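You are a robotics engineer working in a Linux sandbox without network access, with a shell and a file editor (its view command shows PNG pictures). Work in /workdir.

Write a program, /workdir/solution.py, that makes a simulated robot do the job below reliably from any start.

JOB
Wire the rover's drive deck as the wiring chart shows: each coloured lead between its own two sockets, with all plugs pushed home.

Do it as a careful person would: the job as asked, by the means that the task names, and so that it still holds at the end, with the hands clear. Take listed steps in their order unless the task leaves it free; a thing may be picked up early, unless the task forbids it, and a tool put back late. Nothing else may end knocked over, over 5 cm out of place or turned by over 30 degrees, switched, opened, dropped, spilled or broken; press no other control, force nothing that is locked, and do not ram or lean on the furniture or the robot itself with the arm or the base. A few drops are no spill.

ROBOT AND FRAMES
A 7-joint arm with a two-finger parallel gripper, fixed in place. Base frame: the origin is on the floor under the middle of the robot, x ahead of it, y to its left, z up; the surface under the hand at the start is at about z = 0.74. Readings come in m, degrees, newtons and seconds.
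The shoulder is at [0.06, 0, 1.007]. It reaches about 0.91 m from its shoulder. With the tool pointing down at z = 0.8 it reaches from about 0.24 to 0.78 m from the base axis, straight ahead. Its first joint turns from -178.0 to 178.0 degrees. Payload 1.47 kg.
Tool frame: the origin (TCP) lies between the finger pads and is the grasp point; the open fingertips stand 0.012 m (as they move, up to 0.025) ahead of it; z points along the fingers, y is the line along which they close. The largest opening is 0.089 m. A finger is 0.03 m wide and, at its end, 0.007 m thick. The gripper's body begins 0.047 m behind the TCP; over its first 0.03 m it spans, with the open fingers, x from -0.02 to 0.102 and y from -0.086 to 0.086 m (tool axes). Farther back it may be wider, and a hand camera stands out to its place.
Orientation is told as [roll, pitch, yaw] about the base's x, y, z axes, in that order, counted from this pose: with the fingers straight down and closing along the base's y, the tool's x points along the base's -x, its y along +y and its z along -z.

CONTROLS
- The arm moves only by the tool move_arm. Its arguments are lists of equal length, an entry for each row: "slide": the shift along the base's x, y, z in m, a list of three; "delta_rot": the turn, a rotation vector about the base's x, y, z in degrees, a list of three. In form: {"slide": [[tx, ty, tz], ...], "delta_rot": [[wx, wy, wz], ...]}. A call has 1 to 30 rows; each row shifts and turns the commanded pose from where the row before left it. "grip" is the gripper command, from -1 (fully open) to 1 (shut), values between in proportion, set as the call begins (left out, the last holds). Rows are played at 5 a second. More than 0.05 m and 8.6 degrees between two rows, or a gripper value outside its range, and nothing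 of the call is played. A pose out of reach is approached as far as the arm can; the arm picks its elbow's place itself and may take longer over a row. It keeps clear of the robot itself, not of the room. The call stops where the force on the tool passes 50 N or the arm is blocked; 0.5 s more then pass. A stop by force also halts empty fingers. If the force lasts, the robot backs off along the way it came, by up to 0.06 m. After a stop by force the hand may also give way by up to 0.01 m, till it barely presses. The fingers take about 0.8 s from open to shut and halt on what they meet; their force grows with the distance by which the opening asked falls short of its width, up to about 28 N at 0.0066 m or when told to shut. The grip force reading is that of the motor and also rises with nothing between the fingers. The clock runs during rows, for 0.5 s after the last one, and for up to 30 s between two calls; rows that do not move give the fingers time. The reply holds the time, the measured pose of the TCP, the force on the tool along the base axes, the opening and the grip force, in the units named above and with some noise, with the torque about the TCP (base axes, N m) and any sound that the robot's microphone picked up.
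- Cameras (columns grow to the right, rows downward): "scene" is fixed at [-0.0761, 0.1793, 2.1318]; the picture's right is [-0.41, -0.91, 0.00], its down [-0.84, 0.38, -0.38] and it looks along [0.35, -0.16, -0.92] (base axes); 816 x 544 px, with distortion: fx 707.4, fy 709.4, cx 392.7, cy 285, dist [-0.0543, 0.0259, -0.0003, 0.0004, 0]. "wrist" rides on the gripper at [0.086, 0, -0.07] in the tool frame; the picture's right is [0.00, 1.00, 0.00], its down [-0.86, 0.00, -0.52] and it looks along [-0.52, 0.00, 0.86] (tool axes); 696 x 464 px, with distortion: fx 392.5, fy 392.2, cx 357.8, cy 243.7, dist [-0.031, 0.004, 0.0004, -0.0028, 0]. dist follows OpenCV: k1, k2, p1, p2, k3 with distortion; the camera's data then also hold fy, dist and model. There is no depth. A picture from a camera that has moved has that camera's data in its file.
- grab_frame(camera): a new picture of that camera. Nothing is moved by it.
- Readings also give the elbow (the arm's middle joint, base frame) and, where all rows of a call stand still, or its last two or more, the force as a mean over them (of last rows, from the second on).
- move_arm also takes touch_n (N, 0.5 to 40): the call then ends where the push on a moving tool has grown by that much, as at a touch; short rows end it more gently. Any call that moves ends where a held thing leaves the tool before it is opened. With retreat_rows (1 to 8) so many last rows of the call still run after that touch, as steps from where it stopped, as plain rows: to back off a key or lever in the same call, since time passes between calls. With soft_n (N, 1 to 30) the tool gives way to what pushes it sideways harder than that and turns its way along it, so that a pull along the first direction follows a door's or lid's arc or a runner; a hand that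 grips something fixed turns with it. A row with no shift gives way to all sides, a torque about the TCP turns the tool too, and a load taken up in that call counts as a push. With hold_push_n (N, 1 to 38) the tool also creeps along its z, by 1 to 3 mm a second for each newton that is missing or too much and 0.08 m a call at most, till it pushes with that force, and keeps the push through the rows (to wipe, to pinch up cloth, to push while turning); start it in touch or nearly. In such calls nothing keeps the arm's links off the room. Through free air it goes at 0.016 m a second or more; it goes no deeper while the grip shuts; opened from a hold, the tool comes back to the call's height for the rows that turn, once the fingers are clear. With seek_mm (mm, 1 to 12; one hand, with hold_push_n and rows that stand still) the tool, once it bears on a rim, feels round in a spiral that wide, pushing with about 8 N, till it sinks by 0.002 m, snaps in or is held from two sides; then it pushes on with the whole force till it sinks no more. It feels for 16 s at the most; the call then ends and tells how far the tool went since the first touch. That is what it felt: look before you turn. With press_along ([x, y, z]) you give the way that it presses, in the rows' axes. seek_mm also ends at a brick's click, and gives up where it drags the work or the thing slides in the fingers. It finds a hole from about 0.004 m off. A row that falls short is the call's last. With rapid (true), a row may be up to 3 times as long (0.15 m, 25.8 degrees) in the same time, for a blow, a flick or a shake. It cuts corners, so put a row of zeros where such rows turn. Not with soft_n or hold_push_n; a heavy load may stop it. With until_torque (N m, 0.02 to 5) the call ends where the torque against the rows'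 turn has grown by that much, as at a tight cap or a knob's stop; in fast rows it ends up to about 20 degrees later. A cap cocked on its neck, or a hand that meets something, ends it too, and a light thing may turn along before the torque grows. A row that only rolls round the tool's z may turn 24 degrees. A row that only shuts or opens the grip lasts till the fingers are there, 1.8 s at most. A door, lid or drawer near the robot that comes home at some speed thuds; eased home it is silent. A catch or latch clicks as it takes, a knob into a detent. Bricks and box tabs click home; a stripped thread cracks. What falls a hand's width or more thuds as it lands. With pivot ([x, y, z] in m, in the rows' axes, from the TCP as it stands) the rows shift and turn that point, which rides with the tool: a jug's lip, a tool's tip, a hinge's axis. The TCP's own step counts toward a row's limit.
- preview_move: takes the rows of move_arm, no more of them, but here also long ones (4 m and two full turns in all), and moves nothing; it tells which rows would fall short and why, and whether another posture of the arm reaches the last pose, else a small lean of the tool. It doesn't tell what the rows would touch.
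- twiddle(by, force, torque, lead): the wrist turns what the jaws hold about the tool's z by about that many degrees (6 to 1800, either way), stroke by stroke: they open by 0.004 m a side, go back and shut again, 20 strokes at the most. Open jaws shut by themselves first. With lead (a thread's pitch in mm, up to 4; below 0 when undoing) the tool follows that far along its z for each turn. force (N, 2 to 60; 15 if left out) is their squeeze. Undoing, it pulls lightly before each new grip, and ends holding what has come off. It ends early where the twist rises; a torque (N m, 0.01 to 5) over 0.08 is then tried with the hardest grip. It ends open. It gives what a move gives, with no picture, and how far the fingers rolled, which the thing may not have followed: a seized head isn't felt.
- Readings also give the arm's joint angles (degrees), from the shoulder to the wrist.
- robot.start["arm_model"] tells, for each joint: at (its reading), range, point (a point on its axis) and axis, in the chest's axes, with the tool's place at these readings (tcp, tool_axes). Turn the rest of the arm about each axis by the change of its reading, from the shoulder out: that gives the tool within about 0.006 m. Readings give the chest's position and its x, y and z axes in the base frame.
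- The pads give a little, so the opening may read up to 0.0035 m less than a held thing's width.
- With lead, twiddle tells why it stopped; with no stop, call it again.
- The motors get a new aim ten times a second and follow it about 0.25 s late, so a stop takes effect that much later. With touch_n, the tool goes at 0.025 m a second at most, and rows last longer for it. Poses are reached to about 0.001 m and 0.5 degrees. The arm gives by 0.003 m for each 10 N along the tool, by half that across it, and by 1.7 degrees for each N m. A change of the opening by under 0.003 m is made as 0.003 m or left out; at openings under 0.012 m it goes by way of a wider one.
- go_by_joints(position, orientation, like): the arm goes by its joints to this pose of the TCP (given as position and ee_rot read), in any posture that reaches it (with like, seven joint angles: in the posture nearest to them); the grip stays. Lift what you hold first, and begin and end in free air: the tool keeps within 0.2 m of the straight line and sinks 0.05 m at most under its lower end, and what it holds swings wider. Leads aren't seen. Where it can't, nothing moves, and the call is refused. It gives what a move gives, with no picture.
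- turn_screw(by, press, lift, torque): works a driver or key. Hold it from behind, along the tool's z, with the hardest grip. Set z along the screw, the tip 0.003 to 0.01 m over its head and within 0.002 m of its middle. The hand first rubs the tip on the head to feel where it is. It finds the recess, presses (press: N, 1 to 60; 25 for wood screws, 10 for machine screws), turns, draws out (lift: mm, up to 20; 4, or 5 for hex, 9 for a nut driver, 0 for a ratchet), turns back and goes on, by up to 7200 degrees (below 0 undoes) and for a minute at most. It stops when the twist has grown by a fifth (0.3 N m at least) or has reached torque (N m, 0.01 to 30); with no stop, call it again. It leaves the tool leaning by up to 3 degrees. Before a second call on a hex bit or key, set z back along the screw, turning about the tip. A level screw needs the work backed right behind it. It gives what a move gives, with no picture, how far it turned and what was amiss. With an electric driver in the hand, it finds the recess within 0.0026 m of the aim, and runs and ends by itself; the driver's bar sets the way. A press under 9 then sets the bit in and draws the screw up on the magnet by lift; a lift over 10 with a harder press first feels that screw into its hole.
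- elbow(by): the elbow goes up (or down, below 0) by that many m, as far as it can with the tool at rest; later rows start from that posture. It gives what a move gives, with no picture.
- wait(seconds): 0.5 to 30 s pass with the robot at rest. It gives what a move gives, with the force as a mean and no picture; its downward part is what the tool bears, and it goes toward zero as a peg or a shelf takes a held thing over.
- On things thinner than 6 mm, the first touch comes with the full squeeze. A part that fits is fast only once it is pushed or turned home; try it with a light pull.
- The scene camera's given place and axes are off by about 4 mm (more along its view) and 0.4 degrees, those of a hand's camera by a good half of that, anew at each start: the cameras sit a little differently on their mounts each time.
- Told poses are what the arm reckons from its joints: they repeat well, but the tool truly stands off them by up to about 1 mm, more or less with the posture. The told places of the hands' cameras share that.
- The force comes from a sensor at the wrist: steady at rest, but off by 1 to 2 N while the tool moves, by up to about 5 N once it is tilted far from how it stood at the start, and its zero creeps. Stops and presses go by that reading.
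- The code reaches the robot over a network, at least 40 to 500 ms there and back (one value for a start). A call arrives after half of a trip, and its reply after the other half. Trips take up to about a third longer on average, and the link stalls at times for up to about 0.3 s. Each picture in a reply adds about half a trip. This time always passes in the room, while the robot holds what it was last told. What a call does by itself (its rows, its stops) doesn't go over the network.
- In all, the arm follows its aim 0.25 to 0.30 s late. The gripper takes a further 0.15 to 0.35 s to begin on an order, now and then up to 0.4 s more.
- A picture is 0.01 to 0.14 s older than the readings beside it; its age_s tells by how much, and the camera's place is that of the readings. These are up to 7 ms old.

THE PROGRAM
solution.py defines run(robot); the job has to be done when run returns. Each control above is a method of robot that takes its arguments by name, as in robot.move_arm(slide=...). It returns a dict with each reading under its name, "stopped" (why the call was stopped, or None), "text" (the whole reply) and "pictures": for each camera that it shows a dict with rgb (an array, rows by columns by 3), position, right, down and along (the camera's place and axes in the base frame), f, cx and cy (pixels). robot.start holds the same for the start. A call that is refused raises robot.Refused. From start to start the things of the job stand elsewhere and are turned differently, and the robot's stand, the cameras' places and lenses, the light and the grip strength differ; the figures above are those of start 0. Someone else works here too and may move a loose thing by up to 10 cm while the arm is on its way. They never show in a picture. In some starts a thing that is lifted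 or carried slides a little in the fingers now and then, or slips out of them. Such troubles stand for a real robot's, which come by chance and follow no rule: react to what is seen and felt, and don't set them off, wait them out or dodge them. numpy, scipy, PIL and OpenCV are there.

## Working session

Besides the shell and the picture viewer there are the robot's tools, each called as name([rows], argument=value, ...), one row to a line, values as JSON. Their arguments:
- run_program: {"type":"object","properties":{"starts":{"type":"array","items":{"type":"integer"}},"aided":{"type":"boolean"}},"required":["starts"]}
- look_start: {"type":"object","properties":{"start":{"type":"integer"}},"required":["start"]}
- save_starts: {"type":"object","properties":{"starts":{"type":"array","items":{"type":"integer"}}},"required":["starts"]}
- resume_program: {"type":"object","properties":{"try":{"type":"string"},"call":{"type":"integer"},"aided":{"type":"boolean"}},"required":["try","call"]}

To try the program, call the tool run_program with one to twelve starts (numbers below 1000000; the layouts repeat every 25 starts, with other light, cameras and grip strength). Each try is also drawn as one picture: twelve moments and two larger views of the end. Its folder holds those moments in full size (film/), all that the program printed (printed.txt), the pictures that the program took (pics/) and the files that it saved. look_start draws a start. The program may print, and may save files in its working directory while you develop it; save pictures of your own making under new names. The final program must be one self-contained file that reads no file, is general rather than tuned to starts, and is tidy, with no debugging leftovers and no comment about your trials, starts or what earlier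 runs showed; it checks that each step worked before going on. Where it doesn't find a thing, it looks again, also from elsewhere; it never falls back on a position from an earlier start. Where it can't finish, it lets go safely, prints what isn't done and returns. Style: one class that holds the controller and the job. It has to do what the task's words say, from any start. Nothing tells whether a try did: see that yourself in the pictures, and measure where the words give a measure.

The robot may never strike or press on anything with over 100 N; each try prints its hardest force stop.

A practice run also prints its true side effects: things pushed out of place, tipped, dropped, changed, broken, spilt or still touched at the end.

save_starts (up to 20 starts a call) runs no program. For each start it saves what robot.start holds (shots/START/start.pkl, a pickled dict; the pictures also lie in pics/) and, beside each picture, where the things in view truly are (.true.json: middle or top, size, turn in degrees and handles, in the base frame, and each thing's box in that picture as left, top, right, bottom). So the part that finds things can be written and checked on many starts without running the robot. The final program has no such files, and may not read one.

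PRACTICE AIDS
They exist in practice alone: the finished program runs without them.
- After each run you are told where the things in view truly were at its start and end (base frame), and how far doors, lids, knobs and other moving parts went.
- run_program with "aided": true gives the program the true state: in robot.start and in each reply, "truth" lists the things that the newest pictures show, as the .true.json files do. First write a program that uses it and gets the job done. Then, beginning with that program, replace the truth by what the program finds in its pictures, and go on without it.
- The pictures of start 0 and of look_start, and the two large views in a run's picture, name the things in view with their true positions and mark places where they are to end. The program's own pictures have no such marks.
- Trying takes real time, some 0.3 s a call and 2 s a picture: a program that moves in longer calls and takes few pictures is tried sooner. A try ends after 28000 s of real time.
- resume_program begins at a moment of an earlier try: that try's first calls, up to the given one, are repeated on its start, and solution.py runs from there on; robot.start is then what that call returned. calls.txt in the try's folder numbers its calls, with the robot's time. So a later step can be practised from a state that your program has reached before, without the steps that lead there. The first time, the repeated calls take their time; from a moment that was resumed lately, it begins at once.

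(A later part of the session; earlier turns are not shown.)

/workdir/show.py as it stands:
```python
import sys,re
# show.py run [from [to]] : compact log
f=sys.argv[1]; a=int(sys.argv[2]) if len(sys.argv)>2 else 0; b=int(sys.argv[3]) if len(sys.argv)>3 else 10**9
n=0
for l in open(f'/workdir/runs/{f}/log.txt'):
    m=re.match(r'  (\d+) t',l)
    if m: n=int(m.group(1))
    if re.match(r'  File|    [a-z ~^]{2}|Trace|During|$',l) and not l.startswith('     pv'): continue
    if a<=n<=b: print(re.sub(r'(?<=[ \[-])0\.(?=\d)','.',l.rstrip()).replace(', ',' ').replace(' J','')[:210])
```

```bash
cd /workdir && python3 show.py 018_start7 18 82; python3 show.py 018_start7 100 136; python3 show.py 018_start7 300 329
```

```text
  18 t37 go0  [.5840 .2198 1.1694] [90.2 18.1] F [-.9 -.3 -.3] M [.04 -.13 -.05] .0889 .1 [-2 19 24 64 9 92 -69]
   pic 9
deck [ .5446 -.0504  .7723] -.16406830929207666 [ 1.1099 -.5906 -1.3323 -.0289 -.1059  .0289] [ .7781 -.0276  .7398 -9.9392] ['orange' 'yellow' 'pink' 'blue' 'purple' 'red' 'green' 'white'] {'yellow': -1 'green
wire_end [orange] call 19
take [orange] call 19
  20 t40 go0  [.5843 .2193 1.1693] [90.1 18.2] F [-1.0 -.3 -.2] M [.04 -.15 -.06] .0889 .0 [-2 19 24 64 9 92 -69]
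   pic 10
 find_plugs -> [[[.7481 .2193 .7519 -3.7 -5.7 -2.0] [.4761 .2298 .7478 176.9 .0111 .0005]] shot]
     pv would fall short: row 4 5 6 (row 4: the arm is stretched; short by .037 m and 16.0 degrees; another posture of the arm reaches the last pose)
     pv would fall short: row 4 5 (row 4: the arm is stretched; short by .018 m and 8.0 degrees; another posture of the arm reaches the last pose)
  28 t48 mo16 grip=0.4200 [.7391 .3404 .9104] [-4.0 41.7] F [-1.1 .2 1.9] M [.01 .06 -.03] .0255 .0 [44 43 -19 82 -27 24 59]
   pic 11
   refit [.7499 .2193 .7478 -3.7 .0011 -.0009] .2s
  31 t51 mo5 grip=0.4200 [.7051 .2222 .8316] [-3.6 59.9] F [-1.3 -.9 3.1] M [.13 .27 .09] .0255 .1
   pic 12
   refit [.7506 .2195 .7478 -3.5 .0054 .0012] .4s
  34 t54 mo5  [.7318 .2205 .7658] [-3.8 60.1] F [-1.7 -1.6 4.4] M [.09 .26 .12] .0255 .2
  35 t55 mo1 grip=1.0000 [.7318 .2212 .7661] [-3.4 60.1] F [-1.7 -.5 3.6] M [.08 .27 .06] .0161 27.4
  36 t56 mo2  [.7321 .2203 .8060] [-3.8 60.0] F [-1.3 -1.0 2.6] M [.13 .23 .12] .0161 27.7
   pic 13 believed [-5.9  0.  26.3] a30 off-vertical 90
   held moved [-.5 -.2  .1] free angle 21 marks 5.0 .83
 lay_way -> 100
bring_first [6 100] call 37
  38 t60 mo8  [.6513 .2263 1.0406] [-3.6 10.1] F [-.2 -.2 .5] M [.02 -.01 .0] .0161 28.4
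 entries -> [[-79.0 -29.0] [-64.0 -29.0] [-94.0 -29.0]]
  40 t67 mo30  [.5256 -.0354 .8621] [-79.2 -14.1] F [-.6 .0 -.5] M [.0 -.08 -.02] .0161 27.3 [-2 11 -8 122 18 54 58]
  41 t68 mo3  [.5286 -.0509 .8598] [-79.0 -29.0] F [-1.0 -.2 -.7] M [.04 -.13 -.09] .0161 27.8
plug_in [6] call 41
   pic 14 believed [-6.1 -.2 26.2] a29 off-vertical 0
   held moved [-.7  .5  2.6] free angle 19 marks 5.5 .68
  43 t71 mo4  [.5277 -.0468 .8231] [-78.9 -23.1] F [-1.1 -.4 -.5] M [.04 -.15 -.08] .0161 27.4
  44 t73 mo6 hold=12 soft=1 [.5278 -.0472 .8151] [-78.7 -23.8] F [-.5 .4 8.9] M [.15 -.12 -.06] .0161 28.0
   pic 15 believed [-4.6  .3 27.7] a23 off-vertical 1
  46 t75 mo6 hold=24 soft=1 [.5281 -.0468 .8114] [-78.3 -24.9] F [-1.8 .4 22.6] M [.37 -.02 -.06] .0161 28.3
   pic 16 believed [-4.6  .3 27.7] a23 off-vertical 2
  48 t77 mo3 hold=14 [.5286 -.0504 .8100] [-78.5 -29.6] F [2.5 -.3 12.2] M [.33 -.22 -.16] .0161 28.1
  49 t79 mo6 hold=24 soft=1 [.5295 -.0506 .8094] [-78.0 -30.4] F [-1.2 -.8 22.5] M [.42 -.05 -.1] .0161 27.8
   pic 17 believed [-4.6  .3 27.7] a23 off-vertical 7
  51 t82 mo6 hold=14 [.5279 -.0462 .8083] [-78.7 -20.7] F [2.3 -6.1 14.0] M [.39 -.08 .06] .0161 27.6
  52 t84 mo6 hold=24 soft=1 [.5281 -.0464 .8082] [-78.6 -21.0] F [-1.0 .1 23.1] M [.56 -.07 -.02] .0161 27.8
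   pic 18 believed [-4.6  .3 27.7] a23 off-vertical 2
  54 t86 mo8 hold=14 [.5296 -.0534 .8033] [-78.2 -35.7] F [2.3 5.0 14.4] M [.24 -.25 -.29] .0161 28.2
  55 t88 mo6 hold=24 soft=1 [.5299 -.0534 .8030] [-77.7 -36.4] F [-3.7 -.4 23.9] M [.34 -.19 -.2] .0161 27.8
   pic 19 believed [-4.6  .3 27.7] a23 off-vertical 13
  57 t92 mo11 hold=14 [.5277 -.0443 .8075] [-78.9 -16.6] F [2.7 -9.1 13.8] M [.39 -.14 -.03] .0161 27.6
  58 t94 mo6 hold=24 soft=1 [.5279 -.0446 .8073] [-78.7 -17.1] F [.4 -.6 22.2] M [.45 -.05 -.05] .0161 28.1
   pic 20 believed [-4.6  .3 27.7] a23 off-vertical 6
  60 t96 mo6 hold=14 [.5292 -.0500 .8047] [-78.1 -26.6] F [1.0 2.2 15.3] M [.19 -.39 -.17] .0161 28.2
  61 t98 mo6 hold=31 soft=1 [.5294 -.0501 .8042] [-77.7 -27.7] F [-1.6 .3 31.5] M [.43 -.21 -.12] .0161 27.7
   pic 21 believed [-4.6  .3 27.7] a23 off-vertical 5
 push_home -> False
  63 t100 mo4 hold=2 soft=1 [.5296 -.0496 .8044] [-78.3 -26.8] F [1.1 -.9 5.1] M [.07 -.31 -.12] .0161 28.0
  64 t102 mo3  [.5268 -.0490 .8456] [-77.8 -27.0] F [-1.1 -.2 -.8] M [.03 -.15 -.09] .0161 27.8  heard: pop
plug_in !! the plug did not go home
wire_end !! the plug did not go home
 lay_way -> 100
  65 t108 mo29  [.4907 .1556 .7959] [100.0 29.9] F [-1.1 -.2 -.6] M [.05 -.13 -.1] .0164 27.6 [-1 17 11 129 41 43 -124]
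  66 t110 mo1 grip=0.4200 [.4906 .1555 .7960] [100.0 29.9] F [-1.2 -.2 -.6] M [.06 -.15 -.1] .0259 .0
  67 t112 mo5  [.4908 .1550 .9733] [99.9 30.1] F [-1.0 -.1 -.7] M [.05 -.13 -.1] .0259 .0
wire_end [orange] call 67
take [orange] call 67
  68 t114 go0  [.5846 .2196 1.1693] [90.0 18.2] F [-.8 .1 -.4] M [.0 -.12 -.05] .0259 .0 [1 19 20 64 11 92 -70]
   pic 22
 find_plugs -> [[[.5060 .1714 .7520 200.7 2.8 .4574]] shot]
     pv would fall short: row 3 4 5 6 (row 3: the arm is stretched; short by .015 m and 9.0 degrees; no clear posture reaches the last pose from here; it
     pv would fall short: row 4 5 6 (row 4: the arm is stretched; short by .076 m and 40.0 degrees; another posture of the arm reaches the last pose)
  74 t122 mo18 grip=0.4200 [.4762 .2881 .9129] [-159.3 41.8] F [.1 -1.9 .8] M [.22 -.06 -.17] .0259 .1 [15 54 33 54 -12 118 -157]
   pic 23
   refit [.5061 .1715 .7518 201.4 3.4 6.1] .2s
     pv would fall short: row 9 10 11 (row 9: the arm is stretched; short by .014 m and 40.0 degrees; no clear posture reaches the last pose from here; it
     pv would fall short: row 9 10 11 (row 9: the arm is stretched; short by .011 m and 32.0 degrees; another posture of the arm reaches the last pose)
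  79 t131 mo30 grip=0.4200 [.5096 .2166 .8677] [-38.7 42.5] F [.3 -.4 2.3] M [.22 .19 .02] .0259 .1 [24 41 33 101 108 -70 -47]
  80 t134 mo16 grip=0.4200 [.5166 .2019 .8599] [-84.8 42.6] F [.5 -1.5 2.2] M [.39 .07 -.03] .0259 .0 [44 73 -20 35 162 -95 -59] out of reach approached as far as the arm can: row 7 (row 7: joint 6 at its end (
take !! the hand fell short
wire_end !! the hand fell short
wire_end [orange] call 80
take [orange] call 80
  81 t136 mo4  [.5141 .2019 .8925] [-84.8 42.2] F [.7 -1.3 2.7] M [.42 .08 -.05] .0259 .1  out of reach approached as far as the arm can: row 1 (row 1: joint 5 6 at its end (1 is at the shoulder); short by .012
find_plugs !! the hand fell short
take !! the hand fell short
wire_end !! the hand fell short
wire_end [orange] call 81
take [orange] call 81
  82 t137 mo4  [.5132 .1995 .9026] [-84.4 42.0] F [.6 -1.4 2.4] M [.38 .08 -.05] .0259 .1  out of reach approached as far as the arm can: row 1 (row 1: joint 5 6 at its end (1 is at the shoulder); short by .023
find_plugs !! the hand fell short
take !! the hand fell short
wire_end !! the hand fell short
wire_end [yellow] call 82
take [yellow] call 82
  100 t160 mo5 grip=0.4200 [.6583 -.3411 .8316] [5.4 59.6] F [-1.7 -.7 3.1] M [.05 .23 .04] .0259 .1
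   pic 26
   refit [.7031 -.3374 .7478 5.4 .0220 -.0028] .5s
  103 t163 mo5  [.6847 -.3401 .7659] [5.4 60.0] F [-1.3 -1.1 2.8] M [.07 .23 .08] .0259 .0
  104 t165 mo1 grip=1.0000 [.6848 -.3391 .7659] [5.4 60.0] F [-1.2 -.6 2.6] M [.04 .22 .04] .0161 28.3
  105 t166 mo2  [.6844 -.3400 .8067] [5.3 60.1] F [-1.7 -1.0 2.4] M [.07 .17 .07] .0161 27.7
   pic 27 believed [-6.   0.  25.8] a30 off-vertical 90
   held moved [-.8 -.5  .5] free angle 24 marks 4.7 .10
 lay_way -> -75
bring_first [8 -75] call 106
  107 t169 mo8  [.6046 -.3475 1.0399] [5.0 10.2] F [-.3 .2 .0] M [-.04 -.06 -.02] .0161 27.7
 entries -> [[104.7 -28.0] [89.7 -28.0] [119.7 -28.0]]
     pv would fall short: row 4 5 (row 4: the arm is stretched; short by .086 m and 38.0 degrees; another posture of the arm reaches the last pose)
     pv would fall short: row 4 5 (row 4: the arm is stretched; short by .058 m and 16.0 degrees; another posture of the arm reaches the last pose)
     pv would fall short: row 4 5 (row 4: the arm is stretched; short by .057 m and 16.0 degrees; another posture of the arm reaches the last pose)
  112 t176 mo26  [.5203 -.1092 .8631] [104.9 -28.2] F [.5 -.5 1.3] M [.17 .08 -.02] .0161 28.0 [-28 6 24 133 -46 42 -74]
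plug_in [8] call 112
   pic 28 believed [-6.  -.5 25.8] a28 off-vertical 0
   held moved [.9 1.  .8] free angle 25 marks 5.0 .62
  114 t179 mo4  [.5198 -.1106 .8243] [104.9 -27.8] F [.7 -.7 1.2] M [.19 .11 -.03] .0161 28.0
  115 t181 mo6 hold=12 soft=1 [.5212 -.1110 .8148] [104.9 -28.4] F [-1.3 -1.2 10.0] M [.08 .13 -.05] .0161 28.1
   pic 29 believed [-5.1  .5 26.6] a28 off-vertical 0
  117 t183 mo6 hold=24 soft=1 [.5206 -.1103 .8092] [104.7 -29.5] F [-2.4 .6 23.3] M [-.07 .1 -.04] .0161 27.8
   pic 30 believed [-5.1  .5 26.6] a28 off-vertical 2
  119 t185 mo3 hold=14 [.5195 -.1076 .8075] [104.9 -34.0] F [3.7 -2.5 11.9] M [.28 -.08 .05] .0161 27.6
  120 t187 mo6 hold=24 soft=1 [.5200 -.1075 .8072] [104.4 -34.4] F [-1.2 -.8 24.7] M [.15 -.05 .01] .0161 27.9
   pic 31 believed [-5.1  .5 26.6] a28 off-vertical 6
  122 t190 mo6 hold=14 [.5214 -.1127 .8098] [104.7 -24.8] F [2.0 2.3 13.4] M [-.22 -.03 .06] .0161 27.7
  123 t192 mo6 hold=24 soft=1 [.5217 -.1127 .8097] [104.5 -24.7] F [-.9 -.3 24.5] M [-.22 .05 -.03] .0161 27.9
   pic 32 believed [-5.1  .5 26.6] a28 off-vertical 3
  125 t194 mo8 hold=14 [.5198 -.1063 .8048] [104.1 -39.0] F [10.6 -10.6 11.7] M [.45 -.16 .14] .0161 27.9
  126 t196 mo6 hold=24 soft=1 [.5203 -.1060 .8042] [103.5 -40.0] F [.0 -1.7 22.9] M [.28 -.05 -.03] .0161 27.9
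   pic 33 believed [-5.1  .5 26.6] a28 off-vertical 12
  128 t200 mo11 hold=14 [.5226 -.1143 .8090] [104.6 -19.8] F [-3.8 10.6 16.2] M [-.03 -.15 -.08] .0161 27.4
  129 t202 mo6 hold=24 soft=1 [.5228 -.1138 .8087] [104.5 -20.5] F [.5 -.3 23.4] M [-.17 -.07 .0] .0161 27.9
   pic 34 believed [-5.1  .5 26.6] a28 off-vertical 8
  131 t204 mo6 hold=14 [.5209 -.1093 .8060] [104.1 -29.3] F [10.1 -6.3 11.8] M [.37 -.21 .09] .0161 27.6
  132 t206 mo6 hold=31 soft=1 [.5219 -.1087 .8050] [103.2 -31.2] F [1.0 -.9 29.3] M [.01 -.15 .0] .0161 27.5
   pic 35 believed [-5.1  .5 26.6] a28 off-vertical 4
 push_home -> False
  134 t208 mo4 hold=2 soft=1 [.5220 -.1091 .8052] [103.9 -30.5] F [1.9 -.7 6.4] M [.29 -.09 .01] .0161 28.1
  135 t210 mo3  [.5195 -.1098 .8466] [103.5 -30.1] F [.5 -.8 1.4] M [.23 .07 -.02] .0161 28.0
plug_in !! the plug did not go home
wire_end !! the plug did not go home
 lay_way -> -75
  136 t216 mo29  [.5725 -.3098 .7963] [-75.1 29.8] F [.7 -.7 1.5] M [.23 .1 -.03] .0161 27.6 [-15 30 -14 114 -44 23 88]
  300 t445 mo5  [.5326 .2145 .7765] [81.5 37.8] F [-1.2 -.6 -.1] M [.08 -.16 -.13] .0259 .0
  301 t447 mo1 grip=1.0000 [.5324 .2145 .7765] [81.5 37.8] F [-1.1 -.2 -.2] M [.05 -.13 -.12] .0161 27.9
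  302 t448 mo2  [.5319 .2149 .8151] [81.5 37.9] F [-.8 -.4 -.6] M [.1 -.11 -.08] .0161 27.8
   pic 76 believed [-6.4  0.  27.2] a30 off-vertical 68 | true [-6.2 -.4 24.5] off-vertical 67 at [.533 .225 .792]
   held moved [-.2  0.  -.2] free angle 21 marks 5.5 .88
bring_second [BATTERY 1] call 303
 entries -> [[87.0 -30.0] [102.0 -30.0] [72.0 -30.0]]
  305 t452 mo13  [.5560 .1250 .8600] [87.1 -29.6] F [1.1 -.6 1.5] M [.24 .11 -.08] .0161 27.8 [20 25 5 103 -30 70 -47]
plug_in [BATTERY] call 305
   pic 77 believed [-6.6  0.  27. ] a30 off-vertical 0 | true [-6.3 -0.  25.4] off-vertical 0 at [.555 .107 .841]
   held moved [-.4 -.1 -.3] free angle 20 marks 5.0 .39
  307 t455 mo4  [.5562 .1244 .8193] [87.0 -30.4] F [1.1 -.5 1.8] M [.22 .12 -.08] .0161 28.1
  308 t457 mo6 hold=12 soft=1 [.5562 .1235 .8101] [86.8 -30.8] F [-.4 -2.3 8.1] M [.1 .18 -.09] .0161 28.1
   pic 78 believed [-7.  -.1 26.6] a30 off-vertical 1 | true [-5.8 -.2 24.5] off-vertical 1 at [.555 .106 .792]
  310 t459 mo6 hold=24 soft=1 [.5562 .1242 .8066] [86.5 -31.8] F [-1.8 -2.1 22.7] M [-.18 .14 -.13] .0161 27.9
   pic 79 believed [-7.  -.1 26.6] a30 off-vertical 2 | true [-6.2 -.2 24.6] off-vertical 3 at [.555 .106 .789]
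  312 t461 mo3 hold=14 [.5559 .1266 .8052] [86.8 -36.1] F [4.2 -2.6 13.5] M [.38 .05 -.1] .0161 27.8
  313 t463 mo6 hold=24 soft=1 [.5560 .1268 .8047] [86.6 -37.1] F [1.3 -2.0 23.0] M [.18 .08 -.06] .0161 27.6
   pic 80 believed [-7.  -.1 26.6] a30 off-vertical 7 | true [-6.3  .1 24.5] off-vertical 7 at [.555 .107 .789]
  315 t466 mo6 hold=14 [.5556 .1205 .8077] [87.2 -27.2] F [3.7 .3 14.5] M [-.05 -.02 .0] .0161 27.1
  316 t468 mo6 hold=24 soft=1 [.5561 .1212 .8074] [86.8 -28.2] F [1.2 -.3 23.6] M [-.23 .05 -.05] .0161 28.0
   pic 81 believed [-7.  -.1 26.6] a30 off-vertical 2 | true [-6.  -.1 25.2] off-vertical 2 at [.555 .104 .788]
  318 t471 mo8 hold=14 [.5563 .1277 .8026] [86.4 -42.4] F [5.3 -4.5 12.9] M [.45 -.07 -.06] .0161 27.8
  319 t473 mo6 hold=24 soft=1 [.5566 .1279 .8021] [86.3 -43.6] F [1.4 -1.8 23.4] M [.25 .04 -.08] .0161 27.8
   pic 82 believed [-7.  -.1 26.6] a30 off-vertical 14 | true [-6.1 -.1 23.9] off-vertical 7 at [.555 .107 .789]
  321 t476 mo11 hold=14 [.5557 .1181 .8076] [87.2 -23.4] F [3.9 5.1 13.4] M [-.28 -.1 -.08] .0161 28.1
  322 t478 mo6 hold=24 soft=1 [.5565 .1183 .8076] [86.8 -24.1] F [1.4 -.3 23.0] M [-.39 .09 -.07] .0161 27.9
   pic 83 believed [-7.  -.1 26.6] a30 off-vertical 6 | true [-6.4 -.2 23.3] off-vertical 6 at [.555 .103 .789]
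  324 t481 mo6 hold=14 [.5572 .1244 .8046] [86.3 -33.5] F [6.1 -.8 13.6] M [.13 -.1 -.01] .0161 28.0
  325 t483 mo6 hold=31 soft=1 [.5577 .1251 .8040] [85.5 -35.0] F [1.8 -1.3 28.0] M [-.1 .01 -.1] .0161 27.8
   pic 84 believed [-7.  -.1 26.6] a30 off-vertical 5 | true [-6.3  .3 22.7] off-vertical 5 at [.556 .107 .789]
 push_home -> False
  327 t485 mo4 hold=2 soft=1 [.5579 .1245 .8049] [86.2 -33.8] F [3.7 -.1 6.4] M [.27 -.06 -.06] .0161 28.0
  328 t486 mo3  [.5558 .1235 .8470] [85.8 -33.8] F [1.0 -1.0 1.4] M [.27 .1 -.07] .0161 27.4
plug_in !! the plug did not go home
wire_end !! the plug did not go home
 lay_way -> 85
  329 t489 mo11  [.5811 .2060 .7956] [84.9 29.9] F [-.4 -.2 -.5] M [.05 -.06 -.04] .0161 27.9
```

```bash
cd /workdir && grep -h -o "heard.*" runs/01[0-8]_*/log.txt | sort | uniq -c; sed -n 40,66p runs/018_start7/calls.txt | cut -c1-200; grep -h -B3 -A2 "heard: snap" runs/018_*/log.txt | grep -E "true|snap" | sed -E 's/believed.*\| //' | grep -B1 -A1 snap | cut -c1-170 | head -120
```

```text
      1 heard: pop
     50 heard: snap
      1 heard: snap stops so far: 1, the hardest at 67 N stopped in row 3: the force on the tool passed its limit at 67 N (the readings are from after the stop); the commanded pose is now the measured one
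40 66.9 s move_arm
41 68.3 s move_arm
42 68.6 s grab_frame
43 70.6 s move_arm
44 72.6 s move_arm
45 72.9 s grab_frame
46 75.2 s move_arm
47 75.5 s grab_frame
48 77.1 s move_arm
49 79.1 s move_arm
50 79.4 s grab_frame
51 81.5 s move_arm
52 83.5 s move_arm
53 83.8 s grab_frame
54 86.4 s move_arm
55 88.4 s move_arm
56 88.7 s grab_frame
57 91.9 s move_arm
58 93.9 s move_arm
59 94.2 s grab_frame
60 96.3 s move_arm
61 98.4 s move_arm
62 98.6 s grab_frame
63 100.4 s move_arm
64 101.8 s move_arm
65 108.5 s move_arm
66 110.0 s move_arm
   pic 19 true [-6.2 -0.5 25.6] off-vertical 7 at [0.376, -0.035, 0.789]
  55 t79 mo11 hold=14 [0.3748 -0.0453 0.8087] [-96.1 -17.3] F [-5.9, -12.1, 16.8] M [0.11, -0.1, 0.12] 0.0166 27.7 J  heard: snap
   pic 20 true [-6.3  0.4 24.5] off-vertical 4 at [0.375, -0.032, 0.787]
  87 t116 mo6 hold=24 soft=1 [0.2966 0.0617 0.8067] [129.9 -28.4] F [0.3, -1.7, 21.1] M [-0.26, -0.35, -0.01] 0.0158 27.8 J  heard: snap
   pic 35 true [-5.5 -0.  25.4] off-vertical 1 at [0.415, -0.033, 0.793]
  116 t153 mo6 hold=24 soft=1 [0.4137 -0.0506 0.8052] [-94.9 -30.7] F [-2.8, 2.8, 24.3] M [0.4, -0.11, 0.03] 0.0158 28.4 J  heard: snap
   pic 36 true [-5.4  0.1 25.5] off-vertical 0 at [0.415, -0.033, 0.786]
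   pic 42 true [-5.3  0.1 26.8] off-vertical 1 at [0.484, -0.062, 0.792]
  141 t183 mo6 hold=24 soft=1 [0.4983 -0.0737 0.8065] [-38.3 -31.7] F [-2.9, 0.2, 23.6] M [0.27, 0.33, 0.04] 0.0158 27.9 J  heard: snap
   pic 43 true [-6.1  0.4 26.7] off-vertical 2 at [0.483, -0.062, 0.787]
  182 t228 mo11 hold=14 [0.3699 -0.1194 0.8076] [128.1 -11.0] F [-13.6, 14.5, 15.5] M [0.04, 0.02, -0.03] 0.0158 28.1 J  heard: snap
  208 t259 mo6 hold=24 soft=1 [0.4098 -0.2236 0.8037] [-75.8 -31.8] F [-0.3, -0.3, 21.2] M [0.45, 0.25, -0.02] 0.0158 27.7 J  heard: snap
   pic 72 true [-6.6 -0.  25.5] off-vertical 12 at [0.417, -0.084, 0.79]
  253 t315 mo6 hold=31 soft=1 [0.4117 -0.0634 0.8058] [106.1 -27.9] F [-1.0, 1.1, 29.4] M [-0.63, -0.25, -0.05] 0.0158 28.2 J  heard: snap
   pic 73 true [-6.3  0.2 24.6] off-vertical 2 at [0.416, -0.08, 0.787]
   pic 79 true [-1.7  0.2 30. ] off-vertical 3 at [0.308, -0.172, 0.794]
  278 t343 mo6 hold=24 soft=1 [0.2949 -0.1831 0.8114] [-139.7 -31.6] F [-2.9, 2.0, 25.1] M [0.44, -0.25, 0.1] 0.0158 27.4 J  heard: snap
   pic 80 true [-1.8 -0.  29.8] off-vertical 2 at [0.308, -0.172, 0.787]
   pic 105 true [-7.1 -0.1 25. ] off-vertical 6 at [0.417, 0.014, 0.79]
  372 t473 mo6 hold=24 soft=1 [0.4315 0.0104 0.8054] [-13.2 -27.9] F [0.3, 0.5, 24.9] M [0.17, 0.64, 0.04] 0.0158 28.4 J  heard: snap
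   pic 106 true [-7.2  0.6 24.6] off-vertical 2 at [0.414, 0.014, 0.787]
   pic 112 true [-7.1 -0.2 26.9] off-vertical 2 at [0.405, 0.104, 0.792]
  398 t500 mo6 hold=24 soft=1 [0.4046 0.1245 0.8062] [91.5 -31.2] F [-2.0, -0.5, 22.6] M [-0.55, 0.11, -0.04] 0.0158 27.7 J  heard: snap
   pic 113 true [-6.2 -0.1 27.4] off-vertical 1 at [0.405, 0.105, 0.786]
   pic 150 true [-8.5  0.2 23.2] off-vertical 0 at [0.375, 0.014, 0.79]
  537 t695 mo6 hold=24 soft=1 [0.3678 0.0012 0.8076] [-118.0 -16.1] F [-0.5, -1.1, 22.5] M [0.33, -0.03, 0.03] 0.0158 28.2 J  heard: snap
   pic 151 true [-8.7  0.  22.9] off-vertical 0 at [0.375, 0.014, 0.788]
   pic 161 true [-8.6 -0.2 26.2] off-vertical 8 at [0.485, 0.049, 0.79]
  573 t739 mo6 hold=24 soft=1 [0.4992 0.0588 0.8050] [36.1 -28.8] F [0.4, -0.6, 23.6] M [-0.22, 0.44, -0.05] 0.0158 28.4 J  heard: snap
   pic 162 true [-8.9  0.2 25.4] off-vertical 2 at [0.483, 0.047, 0.787]
   pic 168 true [-6.5 -0.3 25.4] off-vertical 1 at [0.415, -0.127, 0.792]
  604 t778 mo6 hold=24 soft=1 [0.4347 -0.1234 0.8037] [9.9 -35.4] F [-3.7, 0.9, 25.0] M [-0.1, 0.57, -0.09] 0.0158 27.9 J  heard: snap
   pic 169 true [-6.1  0.2 26. ] off-vertical 1 at [0.415, -0.127, 0.786]
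   pic 175 true [-7.1  0.6 25.4] off-vertical 6 at [0.481, -0.171, 0.792]
  629 t808 mo6 hold=24 soft=1 [0.4962 -0.1819 0.8066] [-37.3 -26.1] F [1.8, -0.6, 20.0] M [0.38, 0.51, -0.02] 0.0158 28.0 J  heard: snap
   pic 176 true [-7.5  0.  25.5] off-vertical 5 at [0.482, -0.171, 0.787]
  44 t62 mo6 hold=24 soft=1 [0.3747 -0.1009 0.8045] [-89.4 -29.2] F [-0.5, -0.7, 19.5] M [0.28, 0.19, 0.1] 0.016 28.1 J  heard: snap
   pic 40 true [-5.7 -0.5 24.2] off-vertical 6 at [0.415, -0.081, 0.792]
  145 t182 mo6 hold=24 soft=1 [0.4153 -0.0988 0.8047] [-87.9 -29.7] F [0.8, 1.1, 19.9] M [0.3, 0.07, 0.06] 0.016 27.3 J  heard: snap
   pic 41 true [-5.8 -0.4 23.7] off-vertical 5 at [0.415, -0.082, 0.787]
  255 t311 mo6 hold=24 soft=1 [0.3699 -0.1584 0.8053] [105.1 -31.1] F [-0.6, -1.0, 19.8] M [-0.51, -0.17, -0.04] 0.016 28.2 J  heard: snap
  280 t340 mo6 hold=24 soft=1 [0.4125 -0.2717 0.8052] [-66.1 -29.4] F [-0.3, 0.9, 20.7] M [0.3, 0.33, 0.15] 0.016 28.1 J  heard: snap
   pic 92 true [-10.    0.4  24.8] off-vertical 2 at [0.416, -0.131, 0.791]
  343 t420 mo6 hold=24 soft=1 [0.4117 -0.1122 0.8051] [99.7 -23.2] F [-0.1, -1.0, 19.0] M [-0.49, 0.09, -0.02] 0.016 28.1 J  heard: snap
   pic 93 true [-9.1 -0.  24.7] off-vertical 1 at [0.415, -0.13, 0.786]
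   pic 99 true [-11.8  -0.   28.6] off-vertical 2 at [0.308, -0.221, 0.791]
  368 t447 mo6 hold=24 soft=1 [0.2904 -0.2406 0.8036] [-131.2 -32.6] F [-0.4, 2.8, 22.9] M [0.13, -0.06, 0.04] 0.016 27.8 J  heard: snap
   pic 100 true [-11.5  -0.1  28.3] off-vertical 0 at [0.307, -0.222, 0.786]
   pic 122 true [-5.9  0.3 25.8] off-vertical 0 at [0.415, -0.036, 0.791]
  449 t561 mo6 hold=24 soft=1 [0.4334 -0.0377 0.8054] [-5.6 -30.9] F [-0.1, 0.2, 22.3] M [0.03, 0.48, 0.05] 0.016 27.7 J  heard: snap
   pic 123 true [-5.9  0.1 26.1] off-vertical 0 at [0.415, -0.036, 0.786]
   pic 129 true [-7.4  0.9 25.7] off-vertical 5 at [0.405, 0.053, 0.79]
  475 t586 mo6 hold=24 soft=1 [0.4059 0.0711 0.8071] [84.0 -25.8] F [-1.2, 0.3, 21.7] M [-0.43, 0.07, -0.04] 0.016 28.3 J  heard: snap
   pic 130 true [-6.6  0.7 25.5] off-vertical 4 at [0.405, 0.054, 0.787]
   pic 138 true [-8.  -0.7 25. ] off-vertical 4 at [0.376, -0.035, 0.792]
  509 t628 mo6 hold=24 soft=1 [0.3695 -0.0484 0.8086] [-111.4 -16.0] F [-2.5, 1.5, 23.0] M [0.17, -0.01, 0.08] 0.016 27.8 J  heard: snap
   pic 139 true [-8.  -0.  24.8] off-vertical 3 at [0.375, -0.035, 0.787]
   pic 145 true [-6.5  0.9 25.2] off-vertical 2 at [0.484, -0.002, 0.791]
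  534 t656 mo6 hold=24 soft=1 [0.4997 0.0078 0.8043] [29.5 -31.4] F [1.0, -0.1, 21.9] M [-0.15, 0.46, -0.03] 0.016 28.4 J  heard: snap
   pic 146 true [-6.2  0.8 25.3] off-vertical 2 at [0.484, -0.002, 0.786]
   pic 40 true [-5.9  0.5 23.2] off-vertical 5 at [0.516, 0.018, 0.788]
  306 t209 mo8 hold=14 [0.4999 -0.0007 0.8018] [-131.6 -45.7] F [8.4, 3.1, 13.2] M [-0.35, -0.08, -0.23] 0.016 27.8 J  heard: snap
   pic 41 true [-5.9  0.7 22.9] off-vertical 8 at [0.513, 0.015, 0.79]
  343 t267 mo6 hold=24 soft=1 [0.4739 -0.0599 0.8057] [94.6 -29.8] F [-2.2, 0.4, 22.9] M [-0.52, 0.0, -0.04] 0.016 27.6 J  heard: snap
  368 t294 mo6 hold=24 soft=1 [0.5088 -0.1725 0.8054] [-78.4 -30.8] F [-3.1, 0.2, 23.0] M [0.4, 0.14, 0.02] 0.016 28.3 J  heard: snap
   pic 68 true [-6.2  0.  23.7] off-vertical 7 at [0.516, -0.032, 0.79]
  415 t352 mo6 hold=31 soft=1 [0.5123 -0.0110 0.8028] [99.9 -33.6] F [-2.0, -1.0, 30.9] M [-0.29, -0.26, 0.02] 0.016 27.9 J  heard: snap
   pic 69 true [-6.4 -0.1 23.2] off-vertical 3 at [0.515, -0.029, 0.787]
   pic 80 true [-5.6 -0.1 23.9] off-vertical 2 at [0.408, -0.122, 0.791]
  460 t404 mo6 hold=24 soft=1 [0.3949 -0.1328 0.8050] [-139.1 -28.3] F [-1.7, 0.8, 21.9] M [0.37, -0.27, -0.04] 0.016 28.1 J  heard: snap
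   pic 81 true [-5.3  0.4 24.4] off-vertical 0 at [0.407, -0.122, 0.786]
  502 t455 mo6 hold=24 soft=1 [0.4876 -0.0307 0.8091] [-4.2 -13.1] F [0.2, -0.4, 23.6] M [0.0, 0.37, 0.01] 0.016 28.2 J  heard: snap
  527 t482 mo6 hold=24 soft=1 [0.3925 -0.0033 0.8028] [148.2 -31.4] F [-3.8, 2.6, 26.2] M [-0.22, -0.16, -0.01] 0.016 28.5 J  heard: snap
   pic 105 true [-5.9  0.7 25.1] off-vertical 6 at [0.514, 0.066, 0.792]
  556 t518 mo6 hold=24 soft=1 [0.5214 0.0507 0.8065] [-66.7 -25.8] F [-1.2, -0.3, 20.8] M [0.38, 0.22, 0.02] 0.016 27.8 J  heard: snap
   pic 106 true [-5.6  0.2 24.4] off-vertical 5 at [0.515, 0.065, 0.787]
   pic 114 true [-7.4  0.2 22.2] off-vertical 10 at [0.505, 0.158, 0.79]
  586 t550 mo6 hold=14 [0.5037 0.1729 0.8029] [94.4 -31.3] F [4.4, 4.1, 10.2] M [-0.07, -0.16, 0.12] 0.016 28.0 J  heard: snap
   pic 115 true [-7.3 -0.3 22.7] off-vertical 0 at [0.505, 0.155, 0.787]
   pic 123 true [-8.3  0.4 23.8] off-vertical 1 at [0.475, 0.064, 0.791]
  622 t598 mo6 hold=24 soft=1 [0.4906 0.0627 0.8059] [-5.7 -19.4] F [-2.4, -0.5, 24.0] M [0.13, 0.62, 0.02] 0.016 28.0 J  heard: snap
   pic 124 true [-8.2  0.3 24. ] off-vertical 1 at [0.475, 0.064, 0.786]
   pic 130 true [-6.5  0.1 22.4] off-vertical 0 at [0.583, 0.098, 0.792]
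  647 t626 mo6 hold=24 soft=1 [0.5989 0.1054 0.8025] [25.7 -31.0] F [-3.1, -1.7, 24.0] M [0.12, 0.27, 0.03] 0.016 27.5 J  heard: snap
   pic 131 true [-6.5 -0.1 23.2] off-vertical 0 at [0.583, 0.098, 0.786]
   pic 144 true [-6.6 -0.6 23.6] off-vertical 10 at [0.518, -0.076, 0.79]
  744 t701 mo6 hold=24 soft=1 [0.5320 -0.0755 0.8040] [5.5 -28.6] F [-1.2, -0.8, 24.7] M [0.12, 0.32, -0.04] 0.016 28.2 J  heard: snap
   pic 145 true [-6.4 -0.1 24. ] off-vertical 1 at [0.515, -0.077, 0.786]
   pic 153 true [-8.   0.3 26.2] off-vertical 3 at [0.582, -0.121, 0.79]
  775 t737 mo6 hold=24 soft=1 [0.5970 -0.1350 0.8040] [-43.0 -31.3] F [-0.1, -0.1, 22.7] M [0.34, 0.48, -0.02] 0.016 27.6 J  heard: snap
   pic 154 true [-7.   0.2 25.3] off-vertical 2 at [0.583, -0.122, 0.786]
   pic 41 true [-6.5 -0.3 25.3] off-vertical 2 at [0.564, -0.081, 0.792]
  163 t258 mo6 hold=24 soft=1 [0.5719 -0.0648 0.8055] [66.0 -28.7] F [-1.3, -1.0, 23.6] M [-0.22, 0.4, -0.09] 0.0161 27.9 J  heard: snap
   pic 42 true [-5.8 -0.2 24.2] off-vertical 2 at [0.565, -0.08, 0.787]
   pic 48 true [-6.5  0.1 25.1] off-vertical 0 at [0.457, -0.172, 0.792]
  188 t291 mo6 hold=24 soft=1 [0.4458 -0.1869 0.8045] [-127.9 -31.3] F [-1.1, 2.0, 23.1] M [0.3, -0.08, -0.01] 0.0161 27.9 J  heard: snap
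   pic 49 true [-6.3  0.3 25.5] off-vertical 1 at [0.457, -0.172, 0.786]
  228 t345 mo6 hold=24 soft=1 [0.5280 -0.0647 0.8071] [79.7 -26.2] F [-0.1, 0.2, 24.1] M [-0.24, 0.14, -0.06] 0.0161 27.9 J  heard: snap
  253 t380 mo6 hold=24 soft=1 [0.4410 -0.0686 0.8051] [-158.7 -29.3] F [-3.1, -0.5, 21.3] M [0.04, -0.24, -0.03] 0.0161 27.5 J  heard: snap
   pic 71 true [-6.2 -0.4 26. ] off-vertical 2 at [0.565, 0.015, 0.791]
  285 t427 mo6 hold=24 soft=1 [0.5746 -0.0012 0.8054] [-58.0 -30.2] F [-3.5, -0.8, 23.6] M [0.62, 0.35, 0.01] 0.0161 27.6 J  heard: snap
   pic 72 true [-5.8  0.1 25.8] off-vertical 0 at [0.565, 0.014, 0.786]
   pic 102 true [-7.  -0.1 25.4] off-vertical 7 at [0.526, 0.016, 0.79]
  447 t618 mo6 hold=24 soft=1 [0.5214 -0.0044 0.8044] [-102.7 -30.8] F [-2.6, -0.2, 24.6] M [0.54, -0.16, -0.01] 0.0161 28.0 J  heard: snap
   pic 103 true [-8.   0.8 25. ] off-vertical 2 at [0.525, 0.015, 0.787]
   pic 109 true [-5.9 -1.  23.5] off-vertical 2 at [0.633, 0.049, 0.792]
  475 t654 mo6 hold=24 soft=1 [0.6448 0.0613 0.8037] [49.4 -31.2] F [-1.2, -1.3, 23.0] M [0.02, 0.46, -0.14] 0.0161 28.5 J  heard: snap
   pic 110 true [-6.  -0.3 24.3] off-vertical 2 at [0.633, 0.048, 0.786]
```

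```bash
cd /workdir && f(){ python3 show.py $1 $2 $3 | grep -E "hold=|true" | sed -E 's/believed.*\| //' | cut -c1-150; echo; }; f 018_start0 30 56; f 018_start0 160 183;  f 018_start0 230 254; f 018_start5 285 307; f 018_start5 392 416; f 018_start0 425 450
```

```text
   pic 13 true [-6.8 -0.  25.4] off-vertical 90 at [.542 .244 .788]
   pic 14 true [-6.7  .2 25.2] off-vertical 7 at [.375 -.035 .84]
  42 t62 mo6 hold=12 soft=1 [.3725 -.0504 .8163] [-96.2 -24.8] F [2.5 1.4 8.0] M [.18 -.14 -.07] .0158 28.2
   pic 15 true [-6.4  .3 25.3] off-vertical 6 at [.374 -.034 .796]
  44 t64 mo6 hold=24 soft=1 [.3730 -.0512 .8159] [-96.2 -25.8] F [-1.3 .6 24.2] M [.4 -.01 -.04] .0158 27.7
   pic 16 true [-6.  -.5 25. ] off-vertical 5 at [.375 -.035 .796]
  46 t66 mo3 hold=14 [.3724 -.0547 .8145] [-96.0 -30.9] F [3.8 .1 11.2] M [.25 -.11 -.1] .0158 27.9
  47 t68 mo6 hold=24 soft=1 [.3724 -.0552 .8143] [-95.8 -31.6] F [.5 .0 21.9] M [.37 -.06 .0] .0158 27.9
   pic 17 true [-6.8  .1 25.7] off-vertical 1 at [.374 -.036 .796]
  49 t70 mo6 hold=14 [.3737 -.0460 .8161] [-96.4 -21.1] F [2.6 .6 11.4] M [.14 -.14 -.05] .0158 27.7
  50 t72 mo6 hold=24 soft=1 [.3748 -.0456 .8114] [-95.8 -22.3] F [-1.8 -.8 24.3] M [.39 -.02 -.03] .0158 28.0
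   pic 18 true [-6.3 -.1 25.7] off-vertical 9 at [.376 -.03 .79]
  52 t74 mo8 hold=14 [.3731 -.0552 .8060] [-95.7 -36.9] F [7.3 3.2 10.6] M [.23 -.29 -.21] .0158 27.9
  53 t76 mo6 hold=24 soft=1 [.3743 -.0555 .8055] [-95.0 -37.6] F [.5 .4 23.1] M [.39 -.04 -.04] .0158 28.1
   pic 19 true [-6.2 -.5 25.6] off-vertical 7 at [.376 -.035 .789]
  55 t79 mo11 hold=14 [.3748 -.0453 .8087] [-96.1 -17.3] F [-5.9 -12.1 16.8] M [.11 -.1 .12] .0166 27.7  heard: snap
  56 t81 mo6 hold=24 soft=1 [.3749 -.0459 .8082] [-96.0 -18.6] F [.4 .0 24.4] M [.42 -.08 .03] .0158 28.0
   pic 20 true [-6.3  .4 24.5] off-vertical 4 at [.375 -.032 .787]

  169 t215 mo6 hold=12 soft=1 [.3643 -.1137 .8179] [128.0 -29.3] F [-.3 .5 .1] M [-.05 -.03 -.01] .0158 27.8  stopped in row 3: the arm was blocked (a
  171 t216 mo6 hold=24 soft=1 [.3644 -.1139 .8178] [128.0 -29.3] F [-.3 .6 .2] M [-.05 -.06 .01] .0158 28.5  stopped in row 1: the arm was blocked (ar
  173 t217 mo3 hold=14 [.3646 -.1130 .8162] [128.0 -30.0] F [-.2 .1 .6] M [-.06 -.04 .0] .0158 27.9  out of reach approached as far as the arm can: ro
  174 t218 mo6 hold=24 soft=1 [.3646 -.1131 .8164] [128.0 -30.0] F [-.4 .4 1.5] M [-.09 -.06 -.01] .0158 27.6  stopped in row 2: the arm was blocked (
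  176 t220 mo6 hold=14 [.3679 -.1166 .8138] [127.9 -20.5] F [-9.7 8.7 13.2] M [-.11 -.06 -.07] .0158 27.9
  177 t222 mo6 hold=24 soft=1 [.3674 -.1160 .8123] [128.3 -21.4] F [-4.1 -.2 25.3] M [-.29 -.1 -.03] .0158 27.7
  179 t224 mo8 hold=14 [.3633 -.1115 .8087] [127.9 -31.4] F [15.6 -9.6 .1] M [-.05 -.01 .06] .0158 27.8  out of reach approached as far as the arm can
  180 t225 mo6 hold=24 soft=1 [.3633 -.1115 .8087] [127.9 -31.4] F [.5 -.4 .8] M [.2 .1 .01] .0158 27.5  stopped in row 1: the arm was blocked (arm ne
  182 t228 mo11 hold=14 [.3699 -.1194 .8076] [128.1 -11.0] F [-13.6 14.5 15.5] M [.04 .02 -.03] .0158 28.1  heard: snap
  183 t230 mo6 hold=24 soft=1 [.3689 -.1183 .8063] [128.2 -13.1] F [-2.4 .5 21.7] M [-.26 -.19 -.02] .0158 27.8

   pic 66 true [-5.7 -.1 25.6] off-vertical 1 at [.414 -.08 .841]
  236 t293 mo6 hold=12 soft=1 [.4117 -.0669 .8128] [107.0 -24.7] F [-.5 -.5 11.0] M [-.21 .09 -.05] .0158 28.3
   pic 67 true [-5.6 -.3 25.5] off-vertical 6 at [.416 -.082 .792]
  238 t295 mo6 hold=24 soft=1 [.4110 -.0657 .8107] [106.9 -26.0] F [-2.1 1.2 22.8] M [-.33 .02 -.05] .0158 27.8
   pic 68 true [-6.2  0.  26.1] off-vertical 5 at [.416 -.082 .79]
  240 t296 mo3 hold=14 [.4100 -.0626 .8093] [107.1 -30.9] F [2.1 -.8 15.4] M [-.27 -.13 .0] .0158 28.0
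  241 t298 mo6 hold=24 soft=1 [.4102 -.0623 .8091] [106.7 -31.4] F [-1.1 .6 23.8] M [-.39 -.04 -.04] .0158 27.6
   pic 69 true [-5.7 -.5 25.9] off-vertical 1 at [.415 -.08 .79]
  243 t300 mo6 hold=14 [.4121 -.0687 .8115] [107.1 -21.3] F [.8 3.4 15.2] M [-.26 -.1 -.03] .0158 27.5
  244 t302 mo6 hold=24 soft=1 [.4123 -.0683 .8113] [107.0 -21.8] F [-.5 -.3 24.3] M [-.45 -.08 .0] .0158 27.9
   pic 70 true [-6.1 -.5 25.4] off-vertical 9 at [.416 -.083 .79]
  246 t304 mo8 hold=14 [.4095 -.0589 .8073] [106.5 -36.5] F [7.2 -4.6 13.0] M [-.28 -.25 .05] .0158 28.0
  247 t306 mo6 hold=24 soft=1 [.4102 -.0584 .8070] [106.2 -36.9] F [.2 1.0 22.7] M [-.26 -.06 -.02] .0158 27.9
   pic 71 true [-5.9 -.5 25.7] off-vertical 6 at [.415 -.078 .79]
  249 t309 mo11 hold=14 [.4137 -.0707 .8124] [107.2 -17.0] F [-1.8 9.1 16.1] M [-.31 -.06 .0] .0158 27.6
  250 t311 mo6 hold=24 soft=1 [.4137 -.0706 .8124] [106.8 -17.0] F [-.9 .2 23.6] M [-.46 -.13 -.02] .0158 27.5
   pic 72 true [-6.6 -0.  25.5] off-vertical 12 at [.417 -.084 .79]
  252 t313 mo6 hold=14 [.4113 -.0642 .8102] [106.6 -27.2] F [6.1 -3.5 13.2] M [-.43 -.24 .04] .0158 28.1
  253 t315 mo6 hold=31 soft=1 [.4117 -.0634 .8058] [106.1 -27.9] F [-1.0 1.1 29.4] M [-.63 -.25 -.05] .0158 28.2  heard: snap
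   pic 73 true [-6.3  .2 24.6] off-vertical 2 at [.416 -.08 .787]

   pic 35 true [-7.  -.8 24. ] off-vertical 84 at [.654 .135 .79]
   pic 36 true [-6.4  .4 23.3] off-vertical 2 at [.517 .018 .839]
  296 t198 mo6 hold=12 soft=1 [.5036 .0039 .8089] [-132.4 -34.6] F [.3 1.3 7.5] M [-.01 -.17 -.1] .016 28.2
   pic 37 true [-5.8 -.3 23.3] off-vertical 2 at [.516 .017 .793]
  298 t200 mo6 hold=24 soft=1 [.5032 .0034 .8054] [-132.1 -36.0] F [-3.5 .9 22.9] M [.17 -.23 -.07] .016 27.5
   pic 38 true [-5.5  .4 23. ] off-vertical 0 at [.515 .017 .79]
  300 t201 mo3 hold=14 [.5011 .0014 .8037] [-132.4 -40.6] F [2.0 1.6 11.2] M [.11 -.39 -.18] .016 27.8
  301 t203 mo6 hold=24 soft=1 [.5010 .0008 .8022] [-132.1 -41.3] F [-.2 1.1 22.3] M [.18 -.35 -.14] .016 28.0
   pic 39 true [-6.3  .5 23.1] off-vertical 5 at [.514 .016 .789]
  303 t205 mo6 hold=14 [.5049 .0052 .8050] [-132.2 -31.2] F [1.0 -.8 13.6] M [.08 -.3 -.13] .016 27.9
  304 t207 mo6 hold=24 soft=1 [.5050 .0047 .8046] [-131.8 -31.9] F [-.6 .1 22.5] M [.23 -.38 -.11] .016 27.8
   pic 40 true [-5.9  .5 23.2] off-vertical 5 at [.516 .018 .788]
  306 t209 mo8 hold=14 [.4999 -.0007 .8018] [-131.6 -45.7] F [8.4 3.1 13.2] M [-.35 -.08 -.23] .016 27.8  heard: snap
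  307 t211 mo6 hold=24 soft=1 [.4999 -.0008 .8017] [-131.6 -45.8] F [.7 1.2 22.8] M [-.25 -.06 -.15] .016 28.2
   pic 41 true [-5.9  .7 22.9] off-vertical 8 at [.513 .015 .79]

   pic 62 true [-5.9  .3 24.1] off-vertical 1 at [.516 -.028 .839]
  398 t330 mo6 hold=12 soft=1 [.5134 -.0110 .8130] [101.2 -30.2] F [-2.5 -1.3 13.1] M [-.06 .08 -.06] .016 27.6
   pic 63 true [-6.5  .1 23.4] off-vertical 1 at [.517 -.028 .796]
  400 t332 mo6 hold=24 soft=1 [.5132 -.0108 .8128] [101.1 -30.7] F [-1.2 -1.2 23.2] M [-.27 -.01 -.08] .016 27.9
   pic 64 true [-6.6  .1 23.4] off-vertical 1 at [.517 -.028 .796]
  402 t334 mo3 hold=14 [.5111 -.0087 .8098] [101.1 -35.2] F [1.1 -2.3 11.2] M [.06 -.03 .0] .016 27.9
  403 t335 mo6 hold=24 soft=1 [.5103 -.0094 .8071] [101.4 -35.8] F [.7 -.9 21.5] M [-.01 -.06 .0] .016 27.5
   pic 65 true [-6.5 -.3 23.3] off-vertical 6 at [.514 -.028 .792]
  405 t337 mo6 hold=14 [.5116 -.0160 .8098] [101.4 -25.9] F [.7 1.3 14.3] M [-.19 -.07 .01] .016 28.2
  406 t339 mo6 hold=24 soft=1 [.5119 -.0151 .8087] [101.4 -26.5] F [-.5 -.2 23.8] M [-.33 -.03 -.01] .016 27.9
   pic 66 true [-6.2 -.2 24. ] off-vertical 4 at [.515 -.031 .79]
  408 t342 mo8 hold=14 [.5098 -.0065 .8038] [101.3 -41.1] F [6.0 -2.2 12.5] M [.01 -.24 .1] .016 28.1
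  409 t343 mo6 hold=24 soft=1 [.5104 -.0058 .8033] [100.6 -42.3] F [1.7 -.5 22.0] M [-.16 -.13 .02] .016 28.2
   pic 67 true [-6.2 -.2 23.6] off-vertical 12 at [.514 -.026 .79]
  411 t346 mo11 hold=14 [.5130 -.0179 .8096] [101.3 -22.4] F [1.9 3.7 13.4] M [-.15 -.07 .02] .016 27.8
  412 t348 mo6 hold=24 soft=1 [.5135 -.0171 .8093] [101.0 -23.3] F [-.5 .8 23.1] M [-.35 -.06 -.01] .016 28.0
   pic 68 true [-6.2  0.  23.7] off-vertical 7 at [.516 -.032 .79]
  414 t350 mo6 hold=14 [.5118 -.0108 .8066] [100.7 -33.2] F [5.7 -.3 12.2] M [-.28 -.27 .13] .016 27.8
  415 t352 mo6 hold=31 soft=1 [.5123 -.0110 .8028] [99.9 -33.6] F [-2.0 -1.0 30.9] M [-.29 -.26 .02] .016 27.9  heard: snap
   pic 69 true [-6.4 -.1 23.2] off-vertical 3 at [.515 -.029 .787]

  425 t534 mo7 hold=13 [.3711 .0060 .8120] [-117.2 -21.1] F [1.0 9.0 11.3] M [.46 -.02 .02] .0158 27.6
   pic 119 true [-4.9  .2 24.4] off-vertical 14 at [.377 .018 .791]
  427 t536 mo5 hold=13 grip=0.7100 [.3710 .0057 .8115] [-117.5 -20.9] F [-.1 7.2 12.3] M [.43 .01 .02] .0158 17.6
  428 t538 mo6 hold=13 [.3676 -.0012 .8095] [-117.5 -21.1] F [-.1 8.1 13.6] M [.43 .04 .06] .0158 16.0
   pic 120 true [-8.3  0.  23. ] off-vertical 2 at [.375 .013 .791]
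  430 t540 mo5 hold=10 grip=1.0000 soft=1 [.3673 -.0003 .8098] [-118.0 -20.1] F [2.1 1.7 8.1] M [.19 -.04 .0] .0158 27.9
  431 t542 mo6 hold=12 soft=1 [.3673 -.0002 .8097] [-118.0 -20.0] F [.2 -.4 11.1] M [.14 .03 .02] .0158 27.8
   pic 121 true [-8.4  .1 24. ] off-vertical 1 at [.375 .014 .79]
  433 t544 mo6 hold=24 soft=1 [.3673 -.0005 .8080] [-118.0 -20.4] F [-.6 1.5 21.7] M [.31 -.03 .02] .0158 27.6
   pic 122 true [-8.8  .2 23.5] off-vertical 1 at [.375 .014 .789]
  435 t546 mo3 hold=14 [.3657 -.0033 .8066] [-117.8 -25.5] F [4.3 3.4 12.6] M [.1 -.11 -.05] .0158 27.9
  436 t547 mo6 hold=24 soft=1 [.3660 -.0035 .8065] [-117.4 -25.7] F [-.2 .2 24.1] M [.17 -.07 -.03] .0158 28.4
   pic 123 true [-8.1  .1 23.3] off-vertical 6 at [.374 .012 .789]
  438 t549 mo6 hold=14 [.3689 .0025 .8089] [-118.0 -15.3] F [2.8 -6.8 12.3] M [-.02 .0 -.05] .0158 27.9
  439 t551 mo6 hold=24 soft=1 [.3693 .0014 .8083] [-117.0 -16.7] F [-.9 -.5 25.4] M [.25 -.04 .0] .0158 27.8
   pic 124 true [-8.7 -.1 23.8] off-vertical 3 at [.376 .015 .788]
  441 t554 mo8 hold=14 [.3657 -.0052 .8045] [-116.5 -31.1] F [10.2 8.2 12.9] M [-.12 -.02 -.06] .0158 27.9
  442 t555 mo6 hold=24 soft=1 [.3657 -.0053 .8044] [-116.6 -31.5] F [.4 -.5 23.9] M [-.02 .03 .04] .0158 27.2
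   pic 125 true [-8.3  .1 23.2] off-vertical 7 at [.374 .012 .789]
  444 t558 mo11 hold=14 [.3705 .0042 .8091] [-117.5 -11.9] F [-4.2 -15.1 14.8] M [.09 -.12 .02] .0158 27.7
  445 t560 mo6 hold=24 soft=1 [.3705 .0034 .8086] [-116.9 -13.0] F [-1.4 -1.3 26.0] M [.34 .0 .04] .0158 27.8
   pic 126 true [-8.1 -.3 22. ] off-vertical 5 at [.376 .015 .789]
  447 t562 mo6 hold=14 [.3677 -.0021 .8062] [-116.7 -22.5] F [6.5 4.2 11.7] M [.19 -.22 -.07] .0158 28.1
  448 t564 mo6 hold=31 soft=1 [.3680 -.0026 .8062] [-116.1 -23.4] F [-.3 -.4 30.6] M [.31 -.14 .0] .0158 27.7
   pic 127 true [-8.  -.5 22.2] off-vertical 5 at [.375 .012 .789]
  450 t566 mo4 hold=2 soft=1 [.3684 -.0020 .8066] [-116.6 -22.0] F [.6 -2.8 8.8] M [.04 .07 .02] .0158 27.5
```

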